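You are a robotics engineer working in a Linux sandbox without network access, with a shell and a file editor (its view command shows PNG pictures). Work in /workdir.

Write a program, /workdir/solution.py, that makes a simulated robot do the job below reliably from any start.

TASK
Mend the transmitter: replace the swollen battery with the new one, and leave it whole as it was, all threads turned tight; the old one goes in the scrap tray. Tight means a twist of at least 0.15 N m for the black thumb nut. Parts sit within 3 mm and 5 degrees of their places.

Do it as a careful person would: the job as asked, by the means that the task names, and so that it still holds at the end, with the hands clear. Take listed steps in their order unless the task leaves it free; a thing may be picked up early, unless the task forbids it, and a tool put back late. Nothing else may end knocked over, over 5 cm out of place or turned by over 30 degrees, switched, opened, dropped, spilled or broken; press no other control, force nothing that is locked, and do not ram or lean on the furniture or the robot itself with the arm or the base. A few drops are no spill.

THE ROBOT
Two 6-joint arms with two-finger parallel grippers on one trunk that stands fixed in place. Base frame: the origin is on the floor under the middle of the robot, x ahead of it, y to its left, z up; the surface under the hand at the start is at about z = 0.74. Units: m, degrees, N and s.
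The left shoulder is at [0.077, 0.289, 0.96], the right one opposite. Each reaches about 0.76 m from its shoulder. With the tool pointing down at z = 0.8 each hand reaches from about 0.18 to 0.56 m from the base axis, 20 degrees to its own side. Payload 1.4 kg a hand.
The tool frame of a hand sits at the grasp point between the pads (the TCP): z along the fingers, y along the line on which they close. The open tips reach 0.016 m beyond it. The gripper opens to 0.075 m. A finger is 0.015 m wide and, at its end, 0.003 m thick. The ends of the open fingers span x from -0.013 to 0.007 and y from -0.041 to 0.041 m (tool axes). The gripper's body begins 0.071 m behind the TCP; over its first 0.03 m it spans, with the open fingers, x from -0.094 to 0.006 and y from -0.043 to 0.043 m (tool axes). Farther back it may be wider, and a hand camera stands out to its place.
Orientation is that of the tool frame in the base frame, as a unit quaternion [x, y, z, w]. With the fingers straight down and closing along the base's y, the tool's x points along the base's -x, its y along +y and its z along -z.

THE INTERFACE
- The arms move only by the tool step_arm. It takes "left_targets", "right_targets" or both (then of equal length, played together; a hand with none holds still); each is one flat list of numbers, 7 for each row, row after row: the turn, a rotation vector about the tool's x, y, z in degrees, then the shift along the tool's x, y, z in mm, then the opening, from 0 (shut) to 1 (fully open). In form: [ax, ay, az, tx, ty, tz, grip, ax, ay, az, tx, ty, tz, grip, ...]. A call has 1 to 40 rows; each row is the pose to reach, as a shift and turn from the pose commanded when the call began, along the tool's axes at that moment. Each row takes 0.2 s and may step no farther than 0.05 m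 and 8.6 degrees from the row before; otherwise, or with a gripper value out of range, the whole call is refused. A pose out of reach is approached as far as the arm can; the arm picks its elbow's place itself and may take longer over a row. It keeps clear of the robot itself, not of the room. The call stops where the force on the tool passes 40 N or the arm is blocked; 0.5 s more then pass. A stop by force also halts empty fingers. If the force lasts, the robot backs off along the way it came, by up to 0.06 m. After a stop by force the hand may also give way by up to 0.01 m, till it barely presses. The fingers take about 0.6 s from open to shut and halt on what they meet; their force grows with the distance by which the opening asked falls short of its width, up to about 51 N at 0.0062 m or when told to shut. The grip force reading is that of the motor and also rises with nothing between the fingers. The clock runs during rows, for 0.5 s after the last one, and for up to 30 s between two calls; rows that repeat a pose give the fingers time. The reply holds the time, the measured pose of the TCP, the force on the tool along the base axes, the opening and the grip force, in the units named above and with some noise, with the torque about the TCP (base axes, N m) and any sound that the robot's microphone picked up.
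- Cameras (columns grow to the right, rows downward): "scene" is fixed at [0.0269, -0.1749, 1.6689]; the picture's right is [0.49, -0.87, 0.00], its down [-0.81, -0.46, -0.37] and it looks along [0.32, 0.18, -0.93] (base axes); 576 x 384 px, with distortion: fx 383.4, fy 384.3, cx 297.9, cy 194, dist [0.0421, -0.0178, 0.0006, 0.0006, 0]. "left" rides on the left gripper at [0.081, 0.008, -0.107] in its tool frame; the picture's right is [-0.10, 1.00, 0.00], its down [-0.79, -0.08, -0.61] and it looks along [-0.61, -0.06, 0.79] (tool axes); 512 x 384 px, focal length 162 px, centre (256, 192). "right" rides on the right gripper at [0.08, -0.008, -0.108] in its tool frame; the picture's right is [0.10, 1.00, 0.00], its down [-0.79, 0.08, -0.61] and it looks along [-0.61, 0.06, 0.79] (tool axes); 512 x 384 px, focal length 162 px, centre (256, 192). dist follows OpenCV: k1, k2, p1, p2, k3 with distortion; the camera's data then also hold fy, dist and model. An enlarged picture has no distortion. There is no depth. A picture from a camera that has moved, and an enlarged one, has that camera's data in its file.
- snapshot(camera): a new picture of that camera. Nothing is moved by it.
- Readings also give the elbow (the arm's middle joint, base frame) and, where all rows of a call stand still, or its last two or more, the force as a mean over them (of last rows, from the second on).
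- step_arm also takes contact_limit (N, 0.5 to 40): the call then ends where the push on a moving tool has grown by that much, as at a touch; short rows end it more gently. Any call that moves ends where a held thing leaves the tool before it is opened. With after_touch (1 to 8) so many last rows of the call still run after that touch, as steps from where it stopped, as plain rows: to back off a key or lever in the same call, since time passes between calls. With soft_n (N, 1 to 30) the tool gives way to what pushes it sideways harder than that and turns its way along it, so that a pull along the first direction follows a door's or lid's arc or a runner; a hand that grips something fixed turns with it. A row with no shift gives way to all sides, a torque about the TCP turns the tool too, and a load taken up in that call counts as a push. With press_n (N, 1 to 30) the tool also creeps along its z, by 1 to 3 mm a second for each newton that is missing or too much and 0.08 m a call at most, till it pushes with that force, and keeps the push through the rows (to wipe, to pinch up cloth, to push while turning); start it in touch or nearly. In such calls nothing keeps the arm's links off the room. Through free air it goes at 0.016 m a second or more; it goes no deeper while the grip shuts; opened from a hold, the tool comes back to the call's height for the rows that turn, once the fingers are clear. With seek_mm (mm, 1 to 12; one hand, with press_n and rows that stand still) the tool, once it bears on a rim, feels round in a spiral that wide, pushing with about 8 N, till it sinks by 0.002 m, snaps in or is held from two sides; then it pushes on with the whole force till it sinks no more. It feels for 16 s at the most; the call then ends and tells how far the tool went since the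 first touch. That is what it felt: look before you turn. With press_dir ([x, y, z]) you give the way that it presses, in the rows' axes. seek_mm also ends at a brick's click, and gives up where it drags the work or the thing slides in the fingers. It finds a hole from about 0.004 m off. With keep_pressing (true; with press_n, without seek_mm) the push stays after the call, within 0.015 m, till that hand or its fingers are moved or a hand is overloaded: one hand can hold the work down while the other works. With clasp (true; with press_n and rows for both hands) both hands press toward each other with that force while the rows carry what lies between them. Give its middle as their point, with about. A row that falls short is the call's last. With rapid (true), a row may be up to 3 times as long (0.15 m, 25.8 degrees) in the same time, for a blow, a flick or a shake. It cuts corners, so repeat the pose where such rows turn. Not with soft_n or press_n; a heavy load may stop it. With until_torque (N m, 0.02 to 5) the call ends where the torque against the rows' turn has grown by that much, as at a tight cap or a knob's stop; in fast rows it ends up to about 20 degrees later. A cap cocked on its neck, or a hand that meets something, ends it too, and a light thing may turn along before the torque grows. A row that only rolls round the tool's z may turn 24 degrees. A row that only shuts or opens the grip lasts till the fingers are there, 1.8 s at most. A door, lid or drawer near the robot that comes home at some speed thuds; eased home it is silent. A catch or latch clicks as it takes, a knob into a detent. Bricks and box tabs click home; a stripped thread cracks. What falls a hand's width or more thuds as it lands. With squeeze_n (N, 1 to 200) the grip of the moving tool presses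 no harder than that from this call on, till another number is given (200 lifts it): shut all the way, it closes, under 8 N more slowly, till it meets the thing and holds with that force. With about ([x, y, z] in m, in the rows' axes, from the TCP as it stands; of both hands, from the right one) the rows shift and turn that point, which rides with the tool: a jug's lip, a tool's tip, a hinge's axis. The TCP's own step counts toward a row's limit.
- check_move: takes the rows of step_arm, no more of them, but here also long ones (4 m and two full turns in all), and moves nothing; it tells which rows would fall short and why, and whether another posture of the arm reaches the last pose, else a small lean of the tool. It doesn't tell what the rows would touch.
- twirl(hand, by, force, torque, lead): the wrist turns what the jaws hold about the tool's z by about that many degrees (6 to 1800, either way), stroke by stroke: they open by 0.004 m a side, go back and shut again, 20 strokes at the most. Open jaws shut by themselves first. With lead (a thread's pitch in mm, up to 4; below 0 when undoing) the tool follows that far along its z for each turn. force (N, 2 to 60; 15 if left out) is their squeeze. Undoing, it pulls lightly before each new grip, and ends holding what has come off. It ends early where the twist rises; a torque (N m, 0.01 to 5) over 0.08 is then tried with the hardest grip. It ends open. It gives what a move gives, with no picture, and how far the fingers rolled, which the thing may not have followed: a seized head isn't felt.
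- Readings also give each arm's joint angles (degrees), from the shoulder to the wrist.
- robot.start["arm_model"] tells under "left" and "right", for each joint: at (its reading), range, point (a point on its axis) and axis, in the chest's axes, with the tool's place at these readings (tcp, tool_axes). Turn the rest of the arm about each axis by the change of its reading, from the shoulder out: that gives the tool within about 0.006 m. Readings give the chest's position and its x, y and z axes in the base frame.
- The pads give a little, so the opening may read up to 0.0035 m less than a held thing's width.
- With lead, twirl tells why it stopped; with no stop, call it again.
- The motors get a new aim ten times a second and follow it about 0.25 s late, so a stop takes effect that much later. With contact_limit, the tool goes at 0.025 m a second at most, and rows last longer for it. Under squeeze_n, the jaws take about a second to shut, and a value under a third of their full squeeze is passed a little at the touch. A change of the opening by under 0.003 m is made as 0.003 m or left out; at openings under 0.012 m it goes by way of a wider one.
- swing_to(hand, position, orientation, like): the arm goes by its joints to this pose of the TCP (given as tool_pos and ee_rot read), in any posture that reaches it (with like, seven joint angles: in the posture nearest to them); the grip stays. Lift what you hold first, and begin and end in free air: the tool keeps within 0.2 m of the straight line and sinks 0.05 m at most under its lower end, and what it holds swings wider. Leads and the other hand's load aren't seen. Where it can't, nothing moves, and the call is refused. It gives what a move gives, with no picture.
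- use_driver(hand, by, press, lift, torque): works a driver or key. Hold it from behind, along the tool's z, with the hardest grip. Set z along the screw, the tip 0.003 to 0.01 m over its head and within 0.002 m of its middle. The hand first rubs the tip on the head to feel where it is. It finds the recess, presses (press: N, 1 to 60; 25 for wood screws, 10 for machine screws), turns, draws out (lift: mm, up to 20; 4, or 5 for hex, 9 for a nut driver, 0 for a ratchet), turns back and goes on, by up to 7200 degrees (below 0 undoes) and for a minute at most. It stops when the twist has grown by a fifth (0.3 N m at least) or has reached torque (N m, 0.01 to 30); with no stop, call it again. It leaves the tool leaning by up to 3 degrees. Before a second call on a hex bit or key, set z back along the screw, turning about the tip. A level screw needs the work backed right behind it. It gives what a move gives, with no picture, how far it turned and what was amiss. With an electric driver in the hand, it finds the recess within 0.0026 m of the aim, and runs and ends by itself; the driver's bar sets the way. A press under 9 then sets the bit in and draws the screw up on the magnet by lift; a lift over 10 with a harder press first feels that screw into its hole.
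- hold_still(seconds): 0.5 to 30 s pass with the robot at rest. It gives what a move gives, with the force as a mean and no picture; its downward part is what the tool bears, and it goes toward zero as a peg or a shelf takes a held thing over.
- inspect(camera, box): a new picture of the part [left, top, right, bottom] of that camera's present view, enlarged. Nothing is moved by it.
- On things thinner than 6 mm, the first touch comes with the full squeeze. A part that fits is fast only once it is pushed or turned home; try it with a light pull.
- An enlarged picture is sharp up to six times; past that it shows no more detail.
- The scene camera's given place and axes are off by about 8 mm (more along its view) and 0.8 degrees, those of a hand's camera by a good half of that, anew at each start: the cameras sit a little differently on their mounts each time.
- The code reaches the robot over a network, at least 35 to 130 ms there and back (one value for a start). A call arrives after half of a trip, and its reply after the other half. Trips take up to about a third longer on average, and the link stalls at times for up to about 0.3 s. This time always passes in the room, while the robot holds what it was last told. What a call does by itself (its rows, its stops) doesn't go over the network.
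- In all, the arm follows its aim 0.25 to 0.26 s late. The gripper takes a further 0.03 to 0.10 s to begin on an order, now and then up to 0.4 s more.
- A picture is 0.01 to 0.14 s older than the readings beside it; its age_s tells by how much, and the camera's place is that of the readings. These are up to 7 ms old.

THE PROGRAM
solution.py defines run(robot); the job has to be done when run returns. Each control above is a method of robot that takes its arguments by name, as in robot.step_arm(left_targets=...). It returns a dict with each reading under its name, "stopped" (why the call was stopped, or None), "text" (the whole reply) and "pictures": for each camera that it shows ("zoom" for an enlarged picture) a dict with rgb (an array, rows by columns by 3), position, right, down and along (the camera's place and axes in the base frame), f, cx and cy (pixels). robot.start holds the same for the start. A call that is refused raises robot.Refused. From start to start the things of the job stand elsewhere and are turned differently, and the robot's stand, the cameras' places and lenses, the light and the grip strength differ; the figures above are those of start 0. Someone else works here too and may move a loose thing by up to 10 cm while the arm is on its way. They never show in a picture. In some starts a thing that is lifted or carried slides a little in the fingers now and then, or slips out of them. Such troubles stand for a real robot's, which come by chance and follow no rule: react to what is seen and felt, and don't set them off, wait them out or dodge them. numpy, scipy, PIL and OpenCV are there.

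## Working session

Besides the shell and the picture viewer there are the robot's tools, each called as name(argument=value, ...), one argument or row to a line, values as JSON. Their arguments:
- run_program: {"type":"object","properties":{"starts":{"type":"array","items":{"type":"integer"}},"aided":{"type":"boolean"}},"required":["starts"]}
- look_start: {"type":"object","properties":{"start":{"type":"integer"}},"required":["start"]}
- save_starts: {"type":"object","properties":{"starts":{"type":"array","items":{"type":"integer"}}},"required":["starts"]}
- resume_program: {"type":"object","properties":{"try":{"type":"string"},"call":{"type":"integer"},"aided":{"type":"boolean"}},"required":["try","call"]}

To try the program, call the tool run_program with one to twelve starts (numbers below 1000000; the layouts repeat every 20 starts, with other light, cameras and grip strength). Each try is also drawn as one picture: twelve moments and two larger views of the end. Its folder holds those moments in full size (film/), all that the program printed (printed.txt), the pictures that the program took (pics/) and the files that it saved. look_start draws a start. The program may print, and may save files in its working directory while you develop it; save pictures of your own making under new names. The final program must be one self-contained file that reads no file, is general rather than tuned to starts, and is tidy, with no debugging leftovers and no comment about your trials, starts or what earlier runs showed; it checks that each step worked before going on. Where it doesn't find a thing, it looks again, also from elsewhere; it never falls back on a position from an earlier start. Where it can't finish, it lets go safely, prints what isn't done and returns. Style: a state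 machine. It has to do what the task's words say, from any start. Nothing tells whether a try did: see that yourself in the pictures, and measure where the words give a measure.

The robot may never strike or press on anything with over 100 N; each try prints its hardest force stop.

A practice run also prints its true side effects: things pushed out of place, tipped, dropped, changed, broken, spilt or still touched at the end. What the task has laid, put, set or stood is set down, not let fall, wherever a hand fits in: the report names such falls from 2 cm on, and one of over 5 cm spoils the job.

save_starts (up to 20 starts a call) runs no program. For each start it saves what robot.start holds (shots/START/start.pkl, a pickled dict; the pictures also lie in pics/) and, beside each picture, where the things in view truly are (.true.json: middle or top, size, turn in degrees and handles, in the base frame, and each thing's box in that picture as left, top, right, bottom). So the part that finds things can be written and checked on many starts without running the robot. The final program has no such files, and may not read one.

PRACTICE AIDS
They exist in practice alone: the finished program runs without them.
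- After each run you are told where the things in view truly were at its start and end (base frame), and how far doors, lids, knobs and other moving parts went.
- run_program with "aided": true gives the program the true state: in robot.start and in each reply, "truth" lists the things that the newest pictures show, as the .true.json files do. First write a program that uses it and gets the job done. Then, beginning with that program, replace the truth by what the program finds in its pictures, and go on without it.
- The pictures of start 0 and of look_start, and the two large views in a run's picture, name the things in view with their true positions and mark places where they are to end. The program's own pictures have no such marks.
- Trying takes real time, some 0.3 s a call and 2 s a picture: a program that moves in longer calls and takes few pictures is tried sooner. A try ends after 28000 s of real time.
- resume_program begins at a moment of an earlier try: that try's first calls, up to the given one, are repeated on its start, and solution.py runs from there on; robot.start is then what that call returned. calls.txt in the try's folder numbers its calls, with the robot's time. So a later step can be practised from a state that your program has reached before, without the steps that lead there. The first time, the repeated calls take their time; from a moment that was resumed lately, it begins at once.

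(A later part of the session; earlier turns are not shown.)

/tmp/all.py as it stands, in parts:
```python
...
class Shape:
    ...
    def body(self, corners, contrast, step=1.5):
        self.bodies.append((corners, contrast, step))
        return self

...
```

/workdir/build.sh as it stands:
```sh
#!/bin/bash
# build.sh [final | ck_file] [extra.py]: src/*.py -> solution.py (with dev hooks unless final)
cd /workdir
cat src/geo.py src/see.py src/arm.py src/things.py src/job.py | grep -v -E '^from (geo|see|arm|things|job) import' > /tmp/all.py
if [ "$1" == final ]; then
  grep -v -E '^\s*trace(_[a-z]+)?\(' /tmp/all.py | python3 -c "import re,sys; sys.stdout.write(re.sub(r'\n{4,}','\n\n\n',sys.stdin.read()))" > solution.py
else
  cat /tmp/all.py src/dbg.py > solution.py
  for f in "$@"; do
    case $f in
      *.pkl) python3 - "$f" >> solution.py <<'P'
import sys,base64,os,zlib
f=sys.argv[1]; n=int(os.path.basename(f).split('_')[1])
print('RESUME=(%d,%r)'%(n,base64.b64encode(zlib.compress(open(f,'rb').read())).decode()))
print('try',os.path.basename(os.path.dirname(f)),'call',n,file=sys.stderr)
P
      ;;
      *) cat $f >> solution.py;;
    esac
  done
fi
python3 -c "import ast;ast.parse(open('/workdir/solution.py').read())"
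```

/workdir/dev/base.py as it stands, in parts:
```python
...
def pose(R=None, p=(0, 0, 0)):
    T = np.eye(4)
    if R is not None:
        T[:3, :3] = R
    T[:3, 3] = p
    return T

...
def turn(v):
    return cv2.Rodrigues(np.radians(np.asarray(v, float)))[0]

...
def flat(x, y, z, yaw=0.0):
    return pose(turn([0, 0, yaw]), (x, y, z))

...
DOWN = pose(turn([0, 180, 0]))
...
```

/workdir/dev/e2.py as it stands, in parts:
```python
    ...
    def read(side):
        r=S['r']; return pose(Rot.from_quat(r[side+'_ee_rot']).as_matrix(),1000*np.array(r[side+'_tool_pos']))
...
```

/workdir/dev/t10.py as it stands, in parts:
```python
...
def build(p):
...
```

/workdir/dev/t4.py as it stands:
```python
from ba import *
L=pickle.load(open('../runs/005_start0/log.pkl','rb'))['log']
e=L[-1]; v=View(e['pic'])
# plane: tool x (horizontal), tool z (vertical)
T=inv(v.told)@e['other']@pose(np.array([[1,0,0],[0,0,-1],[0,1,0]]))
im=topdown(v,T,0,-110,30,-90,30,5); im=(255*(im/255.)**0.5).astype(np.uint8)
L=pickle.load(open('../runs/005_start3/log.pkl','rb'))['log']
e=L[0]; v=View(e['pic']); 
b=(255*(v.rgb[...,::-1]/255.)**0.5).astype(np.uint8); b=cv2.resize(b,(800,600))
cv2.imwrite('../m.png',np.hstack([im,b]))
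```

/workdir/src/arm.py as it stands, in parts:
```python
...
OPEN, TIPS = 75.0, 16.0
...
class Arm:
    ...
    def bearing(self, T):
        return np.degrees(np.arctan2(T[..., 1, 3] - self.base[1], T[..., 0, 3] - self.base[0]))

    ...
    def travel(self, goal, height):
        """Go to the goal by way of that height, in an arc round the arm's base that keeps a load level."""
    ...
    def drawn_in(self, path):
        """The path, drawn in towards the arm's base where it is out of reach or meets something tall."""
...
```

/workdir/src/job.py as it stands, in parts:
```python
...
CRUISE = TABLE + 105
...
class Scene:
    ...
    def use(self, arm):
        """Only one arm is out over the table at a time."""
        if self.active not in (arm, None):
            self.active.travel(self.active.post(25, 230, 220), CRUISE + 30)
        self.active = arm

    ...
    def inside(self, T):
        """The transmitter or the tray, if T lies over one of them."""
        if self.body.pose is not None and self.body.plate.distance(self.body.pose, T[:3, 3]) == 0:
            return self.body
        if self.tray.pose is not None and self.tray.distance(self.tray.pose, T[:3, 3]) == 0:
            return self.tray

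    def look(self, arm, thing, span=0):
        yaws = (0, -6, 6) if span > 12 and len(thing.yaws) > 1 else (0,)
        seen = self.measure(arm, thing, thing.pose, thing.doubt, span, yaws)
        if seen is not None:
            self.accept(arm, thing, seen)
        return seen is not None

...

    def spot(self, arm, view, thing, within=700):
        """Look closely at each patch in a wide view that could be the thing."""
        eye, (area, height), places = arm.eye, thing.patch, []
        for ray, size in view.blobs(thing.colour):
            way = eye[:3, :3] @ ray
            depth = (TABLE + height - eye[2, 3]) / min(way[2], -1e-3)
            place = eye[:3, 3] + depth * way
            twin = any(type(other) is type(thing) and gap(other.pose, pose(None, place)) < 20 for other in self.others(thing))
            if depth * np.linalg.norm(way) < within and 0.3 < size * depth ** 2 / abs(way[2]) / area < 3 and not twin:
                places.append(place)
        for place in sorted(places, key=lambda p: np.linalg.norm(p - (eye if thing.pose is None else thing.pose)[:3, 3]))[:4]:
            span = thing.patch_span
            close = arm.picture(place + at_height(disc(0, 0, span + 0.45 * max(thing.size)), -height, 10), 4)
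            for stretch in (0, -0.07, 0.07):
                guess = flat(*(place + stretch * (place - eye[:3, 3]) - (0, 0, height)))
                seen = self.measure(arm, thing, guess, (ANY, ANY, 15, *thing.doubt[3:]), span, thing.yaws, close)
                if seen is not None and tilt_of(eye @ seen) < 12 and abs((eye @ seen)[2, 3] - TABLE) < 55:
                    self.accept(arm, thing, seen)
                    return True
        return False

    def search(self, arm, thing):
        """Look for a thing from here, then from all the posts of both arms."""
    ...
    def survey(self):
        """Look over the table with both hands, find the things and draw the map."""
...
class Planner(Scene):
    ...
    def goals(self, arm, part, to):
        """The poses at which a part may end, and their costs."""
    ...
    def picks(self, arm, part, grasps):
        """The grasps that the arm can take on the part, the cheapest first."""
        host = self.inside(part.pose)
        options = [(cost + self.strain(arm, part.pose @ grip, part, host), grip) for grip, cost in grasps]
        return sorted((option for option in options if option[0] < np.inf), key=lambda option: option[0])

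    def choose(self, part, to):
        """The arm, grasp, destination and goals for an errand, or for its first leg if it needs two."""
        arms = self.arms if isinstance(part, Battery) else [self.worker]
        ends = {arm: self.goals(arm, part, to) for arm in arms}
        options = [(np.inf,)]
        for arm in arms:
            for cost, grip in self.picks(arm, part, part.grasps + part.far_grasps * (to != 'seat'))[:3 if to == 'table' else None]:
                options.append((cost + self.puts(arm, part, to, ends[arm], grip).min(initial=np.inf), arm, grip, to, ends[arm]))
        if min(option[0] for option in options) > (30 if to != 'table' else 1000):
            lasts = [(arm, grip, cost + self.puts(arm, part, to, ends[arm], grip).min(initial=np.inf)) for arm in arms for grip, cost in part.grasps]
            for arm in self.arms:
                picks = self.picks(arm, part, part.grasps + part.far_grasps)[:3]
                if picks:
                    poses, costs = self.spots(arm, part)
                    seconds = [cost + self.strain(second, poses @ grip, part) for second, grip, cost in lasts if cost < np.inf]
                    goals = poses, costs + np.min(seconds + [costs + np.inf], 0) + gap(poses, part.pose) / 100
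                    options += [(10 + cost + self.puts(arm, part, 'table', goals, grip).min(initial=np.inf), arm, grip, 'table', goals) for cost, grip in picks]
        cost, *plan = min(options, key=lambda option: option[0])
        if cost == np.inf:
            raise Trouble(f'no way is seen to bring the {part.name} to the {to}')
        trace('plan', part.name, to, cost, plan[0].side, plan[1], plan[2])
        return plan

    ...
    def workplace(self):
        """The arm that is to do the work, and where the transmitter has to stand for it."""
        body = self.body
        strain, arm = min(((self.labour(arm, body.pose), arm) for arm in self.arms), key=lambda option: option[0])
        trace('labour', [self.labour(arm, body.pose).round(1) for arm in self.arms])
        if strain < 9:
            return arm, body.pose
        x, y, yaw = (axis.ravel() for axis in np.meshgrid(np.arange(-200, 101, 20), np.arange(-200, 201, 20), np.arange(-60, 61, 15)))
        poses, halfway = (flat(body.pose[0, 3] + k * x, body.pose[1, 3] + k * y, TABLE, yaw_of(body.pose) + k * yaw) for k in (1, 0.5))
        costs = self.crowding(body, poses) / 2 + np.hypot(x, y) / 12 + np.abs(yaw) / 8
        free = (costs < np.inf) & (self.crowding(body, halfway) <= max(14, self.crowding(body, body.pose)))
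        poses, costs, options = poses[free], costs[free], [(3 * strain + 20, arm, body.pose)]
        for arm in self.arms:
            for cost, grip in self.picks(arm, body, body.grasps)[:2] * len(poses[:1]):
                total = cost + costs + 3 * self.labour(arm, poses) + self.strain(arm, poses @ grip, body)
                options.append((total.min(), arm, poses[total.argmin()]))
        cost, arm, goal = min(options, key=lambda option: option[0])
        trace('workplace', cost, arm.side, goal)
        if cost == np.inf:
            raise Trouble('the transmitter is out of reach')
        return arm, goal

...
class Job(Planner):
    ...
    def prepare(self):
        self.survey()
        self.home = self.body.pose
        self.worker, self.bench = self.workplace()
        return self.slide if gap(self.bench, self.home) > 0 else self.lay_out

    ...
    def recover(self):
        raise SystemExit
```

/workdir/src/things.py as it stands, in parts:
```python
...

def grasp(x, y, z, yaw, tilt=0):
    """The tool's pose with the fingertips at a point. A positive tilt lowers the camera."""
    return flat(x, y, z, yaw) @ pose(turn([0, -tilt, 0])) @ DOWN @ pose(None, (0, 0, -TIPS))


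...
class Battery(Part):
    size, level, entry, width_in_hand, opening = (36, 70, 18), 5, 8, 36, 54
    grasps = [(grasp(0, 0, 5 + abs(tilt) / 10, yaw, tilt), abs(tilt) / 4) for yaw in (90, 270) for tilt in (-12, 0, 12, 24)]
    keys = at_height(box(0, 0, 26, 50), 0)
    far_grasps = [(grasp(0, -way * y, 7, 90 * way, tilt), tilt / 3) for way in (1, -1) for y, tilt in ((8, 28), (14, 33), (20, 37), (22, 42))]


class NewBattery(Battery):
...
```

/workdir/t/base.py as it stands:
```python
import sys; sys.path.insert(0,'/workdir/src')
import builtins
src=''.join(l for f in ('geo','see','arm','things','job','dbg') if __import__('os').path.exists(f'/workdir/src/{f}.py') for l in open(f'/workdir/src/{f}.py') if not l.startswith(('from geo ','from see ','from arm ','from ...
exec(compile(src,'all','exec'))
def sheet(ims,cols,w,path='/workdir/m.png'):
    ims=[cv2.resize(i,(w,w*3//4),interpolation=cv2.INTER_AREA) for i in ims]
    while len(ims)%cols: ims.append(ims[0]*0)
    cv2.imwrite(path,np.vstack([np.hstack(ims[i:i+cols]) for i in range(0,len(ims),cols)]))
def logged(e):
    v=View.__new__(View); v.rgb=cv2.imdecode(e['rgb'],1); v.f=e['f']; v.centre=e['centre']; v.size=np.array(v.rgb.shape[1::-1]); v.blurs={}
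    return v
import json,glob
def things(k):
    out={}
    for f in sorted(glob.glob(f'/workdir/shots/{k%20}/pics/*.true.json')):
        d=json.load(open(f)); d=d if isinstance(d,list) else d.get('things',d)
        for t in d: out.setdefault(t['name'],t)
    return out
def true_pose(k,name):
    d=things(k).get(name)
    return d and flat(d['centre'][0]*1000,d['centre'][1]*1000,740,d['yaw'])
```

```bash
cd /workdir && python3 - <<'E'
s=open('src/things.py').read()
s=s.replace('''def grasp(x, y, z, yaw, tilt=0):
    """The tool's pose with the fingertips at a point. A positive tilt lowers the camera."""
    return flat(x, y, z, yaw) @ pose(turn([0, -tilt, 0])) @ DOWN @ pose(None, (0, 0, -TIPS))''','''def grasp(x, y, z, yaw, tilt=0, sideways=0):
    """The tool's pose with the fingertips at a point. A positive tilt lowers the camera."""
    return flat(x, y, z, yaw) @ pose(turn([sideways, 0, 0]) @ turn([0, -tilt, 0])) @ DOWN @ pose(None, (0, 0, -TIPS))''')
s=s.replace("for y, tilt in ((8, 28), (14, 33), (20, 37), (22, 42))]\n","""for y, tilt in ((8, 28), (14, 33), (20, 37), (22, 42))]
    far_grasps += [(grasp(0, 0, 8 + tilt / 15, yaw, tilt, sideways), 20 + tilt / 4) for yaw in (90, 270) for tilt in (0, 12, 24) for sideways in (-14, 14)]
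""")
s=s.replace("(36, 70, 18), 5, 8, 36, 54","(36, 70, 18), 5, 8, 36, 52")
open('src/things.py','w').write(s)
s=open('src/job.py').read()
s=s.replace("        ends = {arm: self.goals(arm, part, to) for arm in arms}\n","        ends = {arm: self.goals(arm, part, to) for arm in arms}\n        grasps = part.grasps + part.far_grasps * (not self.inside(part.pose))\n")
s=s.replace("self.picks(arm, part, part.grasps + part.far_grasps * (to != 'seat'))","self.picks(arm, part, part.grasps if to == 'seat' else grasps)")
s=s.replace("self.picks(arm, part, part.grasps + part.far_grasps)[:3]","self.picks(arm, part, grasps)[:3]")
s=s.replace("if strain < 9:","if strain < 11:")
s=s.replace('''        self.survey()
        self.home''','''        self.survey()
        arm = min(self.arms, key=lambda arm: np.linalg.norm(arm.base[:2] - self.body.pose[:2, 3]))
        self.overlook(arm)
        self.home''')
s=s.replace('''    def spot(self, arm, view''','''    def overlook(self, arm):
        """Look at the transmitter from above."""
        self.use(arm)
        above = flat(*self.body.pose[:3, 3], arm.bearing(self.body.pose)) @ grasp(25, 0, 115, 0)
        arm.travel(arm.drawn_in(above[None])[0], CRUISE)
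        if not self.look(arm, self.body, 40):
            self.search(arm, self.body)

    def spot(self, arm, view''')
open('src/job.py','w').write(s)
E
cd t && python3 t4.py 1 2 3 4 6 11 2>&1 | cut -c6-150; cd .. && ./build.sh
```

```text
1
labour [np.float64(4.0), np.float64(inf)]
plan swollen battery tray 24.68 left [-0.0 -6.5 22.0 y-90.0 t24.0] tray
plan new battery seat 23.27 left [-0.0 -6.5 22.0 y-90.0 t24.0] seat
u 1.5
2
labour [np.float64(4.0), np.float64(inf)]
plan swollen battery tray 29.54 left [-0.0 -0.0 21.0 y-90.0 t0.0] table
relay [300.0 40.0 740.0 y-120.0 t0.0]
plan swollen battery tray 8.77 right [0.0 0.0 21.0 y90.0 t0.0] tray
plan new battery seat 19.14 left [-0.0 -6.5 22.0 y-90.0 t24.0] seat
u 1.7
3
labour [np.float64(4.0), np.float64(inf)]
plan swollen battery tray 13.88 left [-0.0 -0.0 21.0 y-90.0 t0.0] tray
plan new battery seat 62.59 right [3.5 -6.5 23.8 y-96.1 t27.6] table
relay [340.0 -20.0 740.0 y-60.0 t0.0]
plan new battery seat 12.74 left [-0.0 -0.0 21.0 y-90.0 t0.0] seat
u 1.3
4
labour [np.float64(7.7), np.float64(inf)]
plan swollen battery tray 30.70 left [-0.0 -0.0 21.0 y-90.0 t0.0] table
relay [300.0 40.0 740.0 y-120.0 t0.0]
plan swollen battery tray 8.27 right [0.0 0.0 21.0 y90.0 t0.0] tray
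plan new battery seat 43.44 right [-0.0 -6.5 22.0 y-90.0 t24.0] table
relay [360.0 20.0 740.0 y-90.0 t0.0]
plan new battery seat 15.90 left [-0.0 -3.3 21.9 y-90.0 t12.0] seat
u 1.9
6
labour [np.float64(13.1), np.float64(inf)]
workplace 31.08 left [418.0 154.0 740.0 y-121.0 t0.0]
plan swollen battery tray 28.53 left [-0.0 -0.0 21.0 y-90.0 t0.0] table
relay [300.0 40.0 740.0 y-120.0 t0.0]
plan swollen battery tray 8.27 right [0.0 0.0 21.0 y90.0 t0.0] tray
plan new battery seat 41.99 right [-0.0 -6.5 22.0 y-90.0 t24.0] table
relay [320.0 0.0 740.0 y-60.0 t0.0]
plan new battery seat 13.38 left [-0.0 -0.0 21.0 y-90.0 t0.0] seat
u 2.1
11
labour [np.float64(5.4), np.float64(inf)]
plan swollen battery tray 24.56 left [-0.0 -6.5 22.0 y-90.0 t24.0] tray
plan new battery seat 19.30 left [-0.0 -3.3 21.9 y-90.0 t12.0] seat
u 1.0
```

run_program(
  starts=[18,8,13],
  aided=true,
)

```text
start 18: the program ran to its end; ended at 425 s after 273 calls; force stops 0; side effects: rc swollen is still touched; picture: runs/015_start18/film.png
truly, at the start (base frame, m): transmitter housing middle [0.39, 0.302, 0.766], turned -117.0 degrees; screen board middle [0.357, 0.32, 0.774], turned -117.0 degrees; orange key pad middle [0.329, 0.334, 0.776], turned -117.0 degrees; white face plate middle [0.357, 0.32, 0.785], turned -117.0 degrees; new battery middle [0.23, 0.106, 0.749], turned -70.0 degrees; black thumb nut middle [0.35, 0.393, 0.786], turned -117.0 degrees; black thumb nut middle [0.293, 0.283, 0.786], turned -117.0 degrees; blue stick knob middle [0.398, 0.364, 0.79], turned -117.0 degrees; blue stick knob middle [0.345, 0.261, 0.79], turned -117.0 degrees; scrap top [0.285, -0.12, 0.744], turned -90.0 degrees; scrap tray middle [0.285, -0.12, 0.754], turned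 -90.0 degrees; leaflet middle [0.664, 0.169, 0.873], turned -90.0 degrees
truly, at the end (base frame, m): transmitter housing middle [0.273, -0.118, 0.794], turned 108.0 degrees; screen board middle [0.262, 0.462, 0.748], turned 1.0 degrees; orange key pad middle [0.263, 0.431, 0.75], turned 1.0 degrees; white face plate middle [0.439, 0.5, 0.752], turned -29.0 degrees; new battery middle [0.23, 0.106, 0.749], turned -70.0 degrees; black thumb nut middle [0.419, 0.121, 0.747], turned 92.0 degrees; black thumb nut middle [0.499, 0.181, 0.747], turned 146.0 degrees; blue stick knob middle [0.282, 0.197, 0.749], turned -121.0 degrees; blue stick knob middle [0.361, 0.16, 0.749], turned -122.0 degrees; swollen battery middle [0.266, 0.399, 0.947], turned -64.0 degrees; scrap top [0.285, -0.12, 0.744], turned -90.0 degrees
  fit scrap tray q=0.03 d [20.9 24.1 -0.4] [  0.4  -0.4 125.4] at [488.2 880.4 739.6 y125.4 t0.4] lean [ 0.1 -1.2 -0. ] lift 1.1
 266    fit scrap tray q=0.05 d [25.7 21.9 -1. ] [-0.2  0.  32.7] at [472.3 851.2 763.9 y32.7 t0.2] lean [ 0.1 -1.2 -0. ] lift 1.1
 266    fit scrap tray q=0.00 d [0. 0. 0.] [0. 0. 0.] at [488.0 883.3 715.1 y-0.0 t0.0] lean [ 0.1 -1.2 -0. ] lift 1.1
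 267     . l t416 [266.1 396.6 959.2 y-154.9 t10.0] F [ 1.1  1.2 -0.3] Mz 0.02 w35.6 lead [-0.38 -0.52  0.07 -0.17 -0.15  0.06]
 268     . r t419 [330.6 -172.8 1019.3 y-154.9 t9.7] F [-1.7 -1.  -1.3] Mz -0.02 w75.0 lead [ 0.08  0.59 -0.56  0.21  0.24  0.44]
 270     . r t422 [354.2 -378.5 1019.6 y165.7 t10.5] F [ 0.4  0.1 -0.5] Mz 0.04 w75.0 lead [-0.32  0.07 -0.03  0.21  0.12 -0.18]
 272     . r t425 [232.2 -546.2 1020.7 y125.0 t9.9] F [ 0.5 -1.4  1. ] Mz 0.04 w75.0 lead [-0.22 -0.86  0.87  0.08 -0.3  -0.4 ]
set_down: the scrap tray is nowhere to be seen
 273 == recover t=425 cpu=13 swollen battery tray
STOPPED

start 8: the program ran to its end; ended at 157 s after 104 calls; force stops 0; side effects: rc nut is still touched; picture: runs/015_start8/film.png
truly, at the start (base frame, m): transmitter housing middle [0.453, 0.177, 0.766], turned -84.0 degrees; screen board middle [0.416, 0.173, 0.774], turned -84.0 degrees; orange key pad middle [0.384, 0.17, 0.776], turned -84.0 degrees; white face plate middle [0.416, 0.173, 0.785], turned -84.0 degrees; new battery middle [0.454, -0.202, 0.749], turned 85.0 degrees; black thumb nut middle [0.37, 0.23, 0.786], turned -84.0 degrees; black thumb nut middle [0.383, 0.107, 0.786], turned -84.0 degrees; blue stick knob middle [0.426, 0.232, 0.79], turned -84.0 degrees; blue stick knob middle [0.438, 0.117, 0.79], turned -84.0 degrees; scrap top [0.37, -0.061, 0.744], turned -73.0 degrees; scrap tray middle [0.37, -0.061, 0.754], turned -73.0 degrees; leaflet middle [0.721, 0.185, 0.873], turned -94.0 degrees
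truly, at the end (base frame, m): transmitter housing middle [0.452, 0.178, 0.766], turned -83.0 degrees; screen board middle [0.415, 0.173, 0.774], turned -83.0 degrees; orange key pad middle [0.383, 0.169, 0.776], turned -83.0 degrees; white face plate middle [0.415, 0.173, 0.785], turned -83.0 degrees; new battery middle [0.454, -0.202, 0.749], turned 85.0 degrees; black thumb nut middle [0.368, 0.23, 0.789], turned -159.0 degrees; black thumb nut middle [0.383, 0.107, 0.786], turned -83.0 degrees; blue stick knob middle [0.298, 0.281, 0.749], turned 57.0 degrees; blue stick knob middle [0.465, 0.038, 0.749], turned 117.0 degrees; scrap top [0.37, -0.061, 0.744], turned -73.0 degrees; scrap tray middle [0.37, -0.061, 0.754], turned -73.0 degrees; leaflet middle [0.721, 0.185, 0.873], turned -94.0 degrees
0.78  0.02 -0.49]
  98    fit transmitter q=0.95 d [-5.2  1.6  0.2] [ 0.1 -0.   0.2] at [416.6 179.7 740.2 y-80.3 t0.1] lean [-0.1 -0.6  0. ] lift 0.2
  99     . l t148 [366.5 233.8 800.5 y53.7 t0.2] F [ 1.2 -0.7  0.4] Mz 0.0 w37.7 lead [ 0.29 -0.76  0.65 -0.74  0.22 -0.31]
 100     . l t149 [366.9 234.1 800.0 y53.5 t0.1] F [ 0.2 -0.4  1.2] Mz -0.04 w21.6 lead [ 0.04 -0.77  0.4  -0.22  0.3   0.08]
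 101     . l t152 [370.7 232.2 800.1 y-78.8 t0.2] F [ 1.1 -1.   1.7] Mz -0.06 w21.5 lead [-0.14 -0.58  0.6  -0.56  0.14  0.92]
 102     . l t153 [369.3 231.5 799.6 y-78.6 t0.2] F [ 1.2 -0.2  0.3] Mz -0.01 w38.4 lead [ 0.06 -0.45  0.17 -0.33  0.07 -0.18]
 103     . l t157 [366.6 233.2 800.3 y54.1 t0.3] F [ 2.7 -0.7 -0.1] Mz 0.01 w38.4 lead [ 0.23 -0.62  0.43 -0.33 -0.01 -0.61]
 104     . l t157 [365.8 233.3 799.9 y54.1 t0.4] F [ 1.4 -0.8 -0.1] Mz -0.02 w25.7 lead [ 0.16 -0.48  0.11 -0.06  0.07 -0.41]
unscrew: the fingers have missed the nut
 104 == recover t=157 cpu=8 thumb nut table
STOPPED

start 13: the program ran to its end; ended at 470 s after 303 calls; force stops 0; side effects: rc swollen is still touched; picture: runs/015_start13/film.png
truly, at the start (base frame, m): transmitter housing middle [0.368, 0.163, 0.766], turned -96.0 degrees; screen board middle [0.33, 0.167, 0.774], turned -96.0 degrees; orange key pad middle [0.299, 0.171, 0.776], turned -96.0 degrees; white face plate middle [0.33, 0.167, 0.785], turned -96.0 degrees; new battery middle [0.48, -0.013, 0.749], turned -156.0 degrees; black thumb nut middle [0.297, 0.233, 0.786], turned -96.0 degrees; black thumb nut middle [0.284, 0.11, 0.786], turned -96.0 degrees; blue stick knob middle [0.352, 0.223, 0.79], turned -96.0 degrees; blue stick knob middle [0.34, 0.108, 0.79], turned -96.0 degrees; scrap top [0.268, -0.049, 0.744], turned -91.0 degrees; scrap tray middle [0.268, -0.049, 0.754], turned -91.0 degrees; leaflet middle [0.688, -0.045, 0.873], turned -82.0 degrees
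truly, at the end (base frame, m): transmitter housing middle [0.278, -0.034, 0.844], turned 137.0 degrees; screen board middle [0.484, 0.353, 0.748], turned 175.0 degrees; orange key pad middle [0.487, 0.384, 0.75], turned 175.0 degrees; white face plate middle [0.32, 0.383, 0.752], turned -4.0 degrees; new battery middle [0.48, -0.013, 0.749], turned -156.0 degrees; black thumb nut middle [0.543, 0.269, 0.747], turned 135.0 degrees; black thumb nut middle [0.342, 0.503, 0.747], turned -114.0 degrees; blue stick knob middle [0.512, 0.217, 0.749], turned 85.0 degrees; blue stick knob middle [0.521, 0.148, 0.749], turned 145.0 degrees; swollen battery middle [0.304, -0.006, 0.832], turned 137.0 degrees; scrap top [0.27, -0.052, 0.744], turned -91.0 degrees; scrap tray middle [0.27, -0.052, 0.754], turned -91.0 degrees; leaflet middle [0.688, -0.045, 0.873], turned -82.0 degrees
5] lean [ 4.5 -3.6  0. ] lift -0.6
 298    fit scrap tray q=0.00 d [ 6.2 25.4  1.1] [ -0.3   0.  144.2] at [515.8 917.3 716.4 y144.2 t0.2] lean [ 4.5 -3.6  0. ] lift -0.6
 299     . l t460 [266.8 396.8 957.5 y-155.3 t9.2] F [ 1.1  1.2 -3.4] Mz -0.03 w35.5 lead [-0.68 -1.02 -0.09 -0.39  0.29  0.53]
 300     . r t463 [330.0 -173.5 1016.8 y-155.9 t9.9] F [-0.8 -0.8 -1.4] Mz -0.01 w74.9 lead [ 0.3   1.07 -1.66  1.02  0.16  0.45]
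 302    fit scrap tray q=0.97 d [ 6.7  7.4 -2. ] [-2.6  1.7 91.8] at [262.6 -47.8 738.0 y91.8 t2.8] lean [-0.4  3.7 -0. ] lift -2.4
 302 == carry t=463 cpu=19 swollen battery tray
 303  ## step_arm ['left hand out of reach, approached as far as the arm can: row 32 (row 32: the arm would meet the other arm; short by 0.008 m and 2.0 degrees)']
 303     . l t470 [304.0 11.9 837.1 y51.8 t1.4] F [-1.6  3.2 -2.8] Mz 0.03 w35.5 lead [-11.32   5.24  -1.59  -4.45   2.63 -10.79]
carry: the left arm was stopped: None
 303 == recover t=470 cpu=19 swollen battery tray
STOPPED
```

```bash
cd /workdir && grep -n "== \|##" runs/015_start18/printed.txt | cut -c1-150 | tr '\n' ';' | cut -c1-3000; echo; awk '/== approach.*swollen/{f=1} f' runs/015_start18/printed.txt | head -32 | cut -c1-190
```

```text
1:   0 == prepare t=0 cpu=0  None;25:  25 == lay_out t=35 cpu=6  None;26:  25 == plan t=35 cpu=6  None;28:  25 == approach t=35 cpu=6 stick knob table;31:  27 == pry t=41 cpu=6 stick knob table;39:  35  ## step_arm ['heard: pop'];44:  38 == carry t=51 cpu=6 stick knob table;46:  39 == set_down t=55 cpu=6 stick knob table;51:  43 == release t=58 cpu=6 stick knob table;55:  46 == plan t=60 cpu=6 stick knob table;57:  46 == approach t=60 cpu=7 stick knob table;60:  48 == pry t=63 cpu=7 stick knob table;67:  55  ## step_arm ['heard: pop'];72:  58 == carry t=72 cpu=7 stick knob table;74:  59 == set_down t=75 cpu=7 stick knob table;79:  63 == release t=78 cpu=7 stick knob table;83:  66 == plan t=80 cpu=7 stick knob table;85:  66 == approach t=80 cpu=7 thumb nut table;88:  68 == unscrew t=84 cpu=7 thumb nut table;147: 125 == carry t=183 cpu=8 thumb nut table;150: 127 == set_down t=196 cpu=8 thumb nut table;156: 132 == release t=200 cpu=8 thumb nut table;160: 135 == plan t=202 cpu=8 thumb nut table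;162: 135 == approach t=202 cpu=8 thumb nut table;165: 137 == unscrew t=205 cpu=9 thumb nut table;224: 194 == carry t=305 cpu=9 thumb nut table;227: 196 == set_down t=316 cpu=9 thumb nut table;233: 201 == release t=320 cpu=9 thumb nut table;237: 204 == plan t=322 cpu=9 thumb nut table;239: 204 == approach t=322 cpu=10 face plate table;242: 206 == pick t=327 cpu=10 face plate table;254: 217 == carry t=339 cpu=10 face plate table;256: 218 == set_down t=344 cpu=10 face plate table;263: 224 == release t=349 cpu=10 face plate table;267: 227 == plan t=351 cpu=10 face plate table;269: 227 == approach t=351 cpu=10 screen board table;272: 229 == pick t=356 cpu=10 screen board table;279: 235 == carry t=362 cpu=10 screen board table;281: 236 == set_down t=369 cpu=10 screen board table;287: 241 == release t=373 cpu=11 screen board table;291: 244 == plan t=375 cpu=11 screen board table;293: 244 == approach t=375 cpu=11 swollen battery tray;296: 246 == pick t=382 cpu=11 swollen battery tray;304: 253 == carry t=389 cpu=11 swollen battery tray;306: 254 == set_down t=397 cpu=11 swollen battery tray;309: 258  ## step_arm ['heard: pop'];327: 273 == recover t=425 cpu=13 swollen battery tray;

 244 == approach t=375 cpu=11 swollen battery tray
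 245     . l t382 [350.7 325.0 811.4 y154.3 t0.6] F [1.2 0.8 1.1] Mz 0.0 w52.4 lead [ 0.03  0.59  0.84 -0.95  0.13 -0.54]
 246    fit transmitter q=0.92 d [ 1.3  0.6 -1.3] [ 0.2  0.1 -0.3] at [350.3 322.7 738.7 y-116.3 t0.2] lean [ 0.2 -1.3 -0. ] lift -0.4
 246 == pick t=382 cpu=11 swollen battery tray
 247     . l t383 [349.4 321.8 788.5 y154.0 t0.1] F [0.1 0.1 1.1] Mz 0.02 w52.4 lead [ 0.01  0.72  0.35 -0.49 -0.39 -0.46]
 248    fit transmitter q=0.89 d [ 0.6 -0.  -0.2] [-0.1  0.  -0. ] at [349.8 322.2 739.8 y-116.4 t0.1] lean [ 0.3 -1.1 -0. ] lift 0.9
 249     . l t385 [348.5 323.7 767.0 y153.9 t0.4] F [0.1 0.4 1.6] Mz 0.03 w52.4 lead [-0.15  0.89  0.14 -0.44  0.29 -0.24]
 250     . l t386 [350.1 322.0 766.0 y153.8 t0.5] F [-0.7 -0.3  1.1] Mz 0.03 w52.4 lead [-0.07  0.54  0.09 -0.42 -0.44 -0.13]
 251     . l t388 [351.2 321.5 765.5 y153.9 t0.8] F [0.1 2.  1.9] Mz 0.01 w35.6 lead [-0.09  0.52  0.04 -0.05 -0.25 -0.19]
 252     . l t389 [349.1 320.9 774.4 y153.8 t0.6] F [-0.6  0.5 -4.6] Mz -0.04 w35.6 lead [-0.04 -1.6  -0.92  1.16 -0.08 -0.02]
 253    fit swollen battery q=0.80 d [-0.2  0.7  0.4] [2.1 0.1 0.2] at [348.5 321.3 754.3 y-116.3 t1.9] lean [ 0.1 -1.2 -0. ] lift 1.1
 253 == carry t=389 cpu=11 swollen battery tray
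 254     . l t397 [304.9 -111.2 802.7 y15.8 t4.4] F [ 4.9  0.7 -1. ] Mz -0.17 w35.6 lead [-1.78  0.54  0.81  0.65 -2.1   0.96]
 254 == set_down t=397 cpu=11 swollen battery tray
 255    fit swollen battery q=0.80 d [ 0.   1.2 -0.7] [ 6.1 -0.1 -0.3] at [306.2 -111.3 782.0 y105.4 t3.2] lean [ 0.1 -1.2 -0. ] lift 1.1
 256    fit scrap tray q=0.10 d [ 37.9 -12.8   0.3] [ 0.9 -0.1  3.3] at [296.3 -76.8 735.4 y94.1 t2.3] lean [ 0.1 -1.2 -0. ] lift 1.1
 258  ## step_arm ['heard: pop']
 258     . l t405 [331.4 173.5 1017.8 y154.7 t9.9] F [ 2.  -1.  -0.3] Mz 0.01 w35.6 lead [ 0.21 -0.86  0.02  0.66  0.37  0.73]
 260    fit scrap tray q=0.27 d [ 23.2 -23.9   2.7] [-1.7  2.9 63.1] at [700.8 -33.0 742.7 y63.1 t3.2] lean [ 0.1 -1.2 -0. ] lift 1.1
 260    fit scrap tray q=0.28 d [ 25.9 -20.8  -2.7] [-2.1  3.4 63. ] at [673.3 -13.8 762.2 y63.0 t3.7] lean [ 0.1 -1.2 -0. ] lift 1.1
 260    fit scrap tray q=0.00 d [0. 0. 0.] [0. 0. 0.] at [707.7 -25.1 715.1 y-0.0 t0.0] lean [ 0.1 -1.2 -0. ] lift 1.1
 261     . l t409 [348.8 374.8 1019.5 y-164.7 t10.0] F [ 0.4  0.9 -1.6] Mz -0.01 w35.6 lead [ 0.35 -0.52 -0.91  0.4  -0.32 -0.04]
 263    fit scrap tray q=0.00 d [0. 0. 0.] [0. 0. 0.] at [736.8 460.3 740.0 y-0.0 t0.0] lean [ 0.1 -1.2 -0. ] lift 1.1
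 263    fit scrap tray q=0.00 d [0. 0. 0.] [0. 0. 0.] at [703.0 453.0 765.0 y-0.0 t0.0] lean [ 0.1 -1.2 -0. ] lift 1.1
 263    fit scrap tray q=0.00 d [0. 0. 0.] [0. 0. 0.] at [770.6 467.6 715.0 y-0.0 t0.0] lean [ 0.1 -1.2 -0. ] lift 1.1
 264     . l t413 [231.1 546.0 1017.1 y-125.1 t9.5] F [-0.2 -1.4 -1.6] Mz -0.05 w35.6 lead [ 0.23  0.2  -0.7   0.38  0.03 -0.14]
 266    fit scrap tray q=0.03 d [20.9 24.1 -0.4] [  0.4  -0.4 125.4] at [488.2 880.4 739.6 y125.4 t0.4] lean [ 0.1 -1.2 -0. ] lift 1.1
 266    fit scrap tray q=0.05 d [25.7 21.9 -1. ] [-0.2  0.  32.7] at [472.3 851.2 763.9 y32.7 t0.2] lean [ 0.1 -1.2 -0. ] lift 1.1
 266    fit scrap tray q=0.00 d [0. 0. 0.] [0. 0. 0.] at [488.0 883.3 715.1 y-0.0 t0.0] lean [ 0.1 -1.2 -0. ] lift 1.1
 267     . l t416 [266.1 396.6 959.2 y-154.9 t10.0] F [ 1.1  1.2 -0.3] Mz 0.02 w35.6 lead [-0.38 -0.52  0.07 -0.17 -0.15  0.06]
 268     . r t419 [330.6 -172.8 1019.3 y-154.9 t9.7] F [-1.7 -1.  -1.3] Mz -0.02 w75.0 lead [ 0.08  0.59 -0.56  0.21  0.24  0.44]
 270     . r t422 [354.2 -378.5 1019.6 y165.7 t10.5] F [ 0.4  0.1 -0.5] Mz 0.04 w75.0 lead [-0.32  0.07 -0.03  0.21  0.12 -0.18]
```

View /workdir/runs/015_start18/film.png

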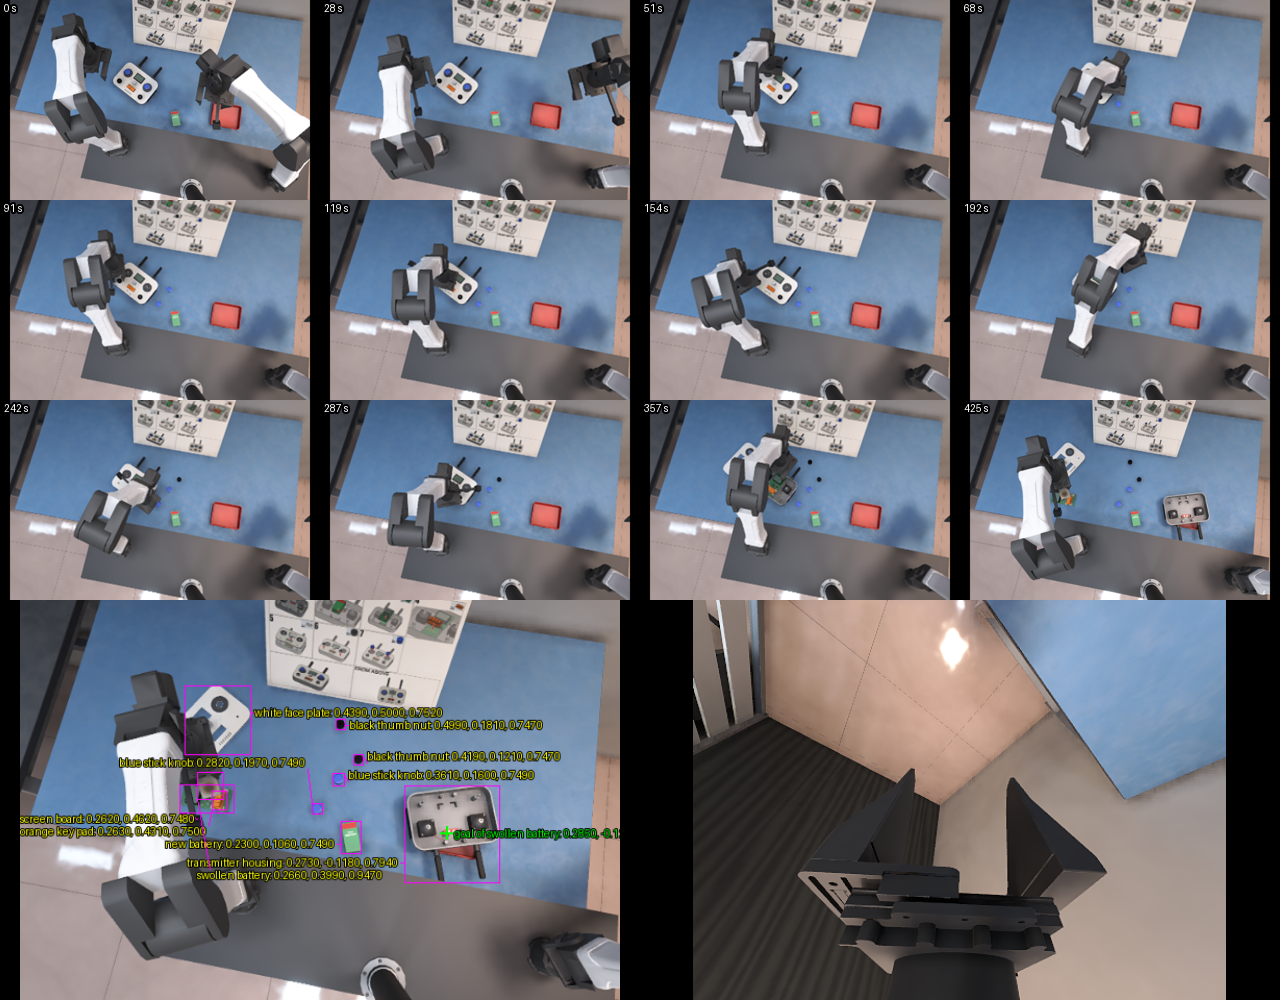

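```bash
cd /workdir && ls && cat build.sh && wc -l src/*.py
```

```text
build.sh
dev
lay.png
m.png
mont.py
old
pics
resume.sh
runs
shots
solution.py
src
start0
t
#!/bin/bash
# build.sh [final | ck_file] [extra.py]: src/*.py -> solution.py (with dev hooks unless final)
cd /workdir
cat src/geo.py src/see.py src/arm.py src/things.py src/job.py | grep -v -E '^from (geo|see|arm|things|job) import' > /tmp/all.py
if [ "$1" == final ]; then
  grep -v -E '^\s*trace(_[a-z]+)?\(' /tmp/all.py | python3 -c "import re,sys; sys.stdout.write(re.sub(r'\n{4,}','\n\n\n',sys.stdin.read()))" > solution.py
else
  cat /tmp/all.py src/dbg.py > solution.py
  for f in "$@"; do
    case $f in
      *.pkl) python3 - "$f" >> solution.py <<'P'
import sys,base64,os,zlib
f=sys.argv[1]; n=int(os.path.basename(f).split('_')[1])
print('RESUME=(%d,%r)'%(n,base64.b64encode(zlib.compress(open(f,'rb').read())).decode()))
print('try',os.path.basename(os.path.dirname(f)),'call',n,file=sys.stderr)
P
      ;;
      *) cat $f >> solution.py;;
    esac
  done
fi
python3 -c "import ast;ast.parse(open('/workdir/solution.py').read())"
  282 src/arm.py
   96 src/dbg.py
  115 src/geo.py
  593 src/job.py
  201 src/see.py
  221 src/things.py
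 1508 total
```

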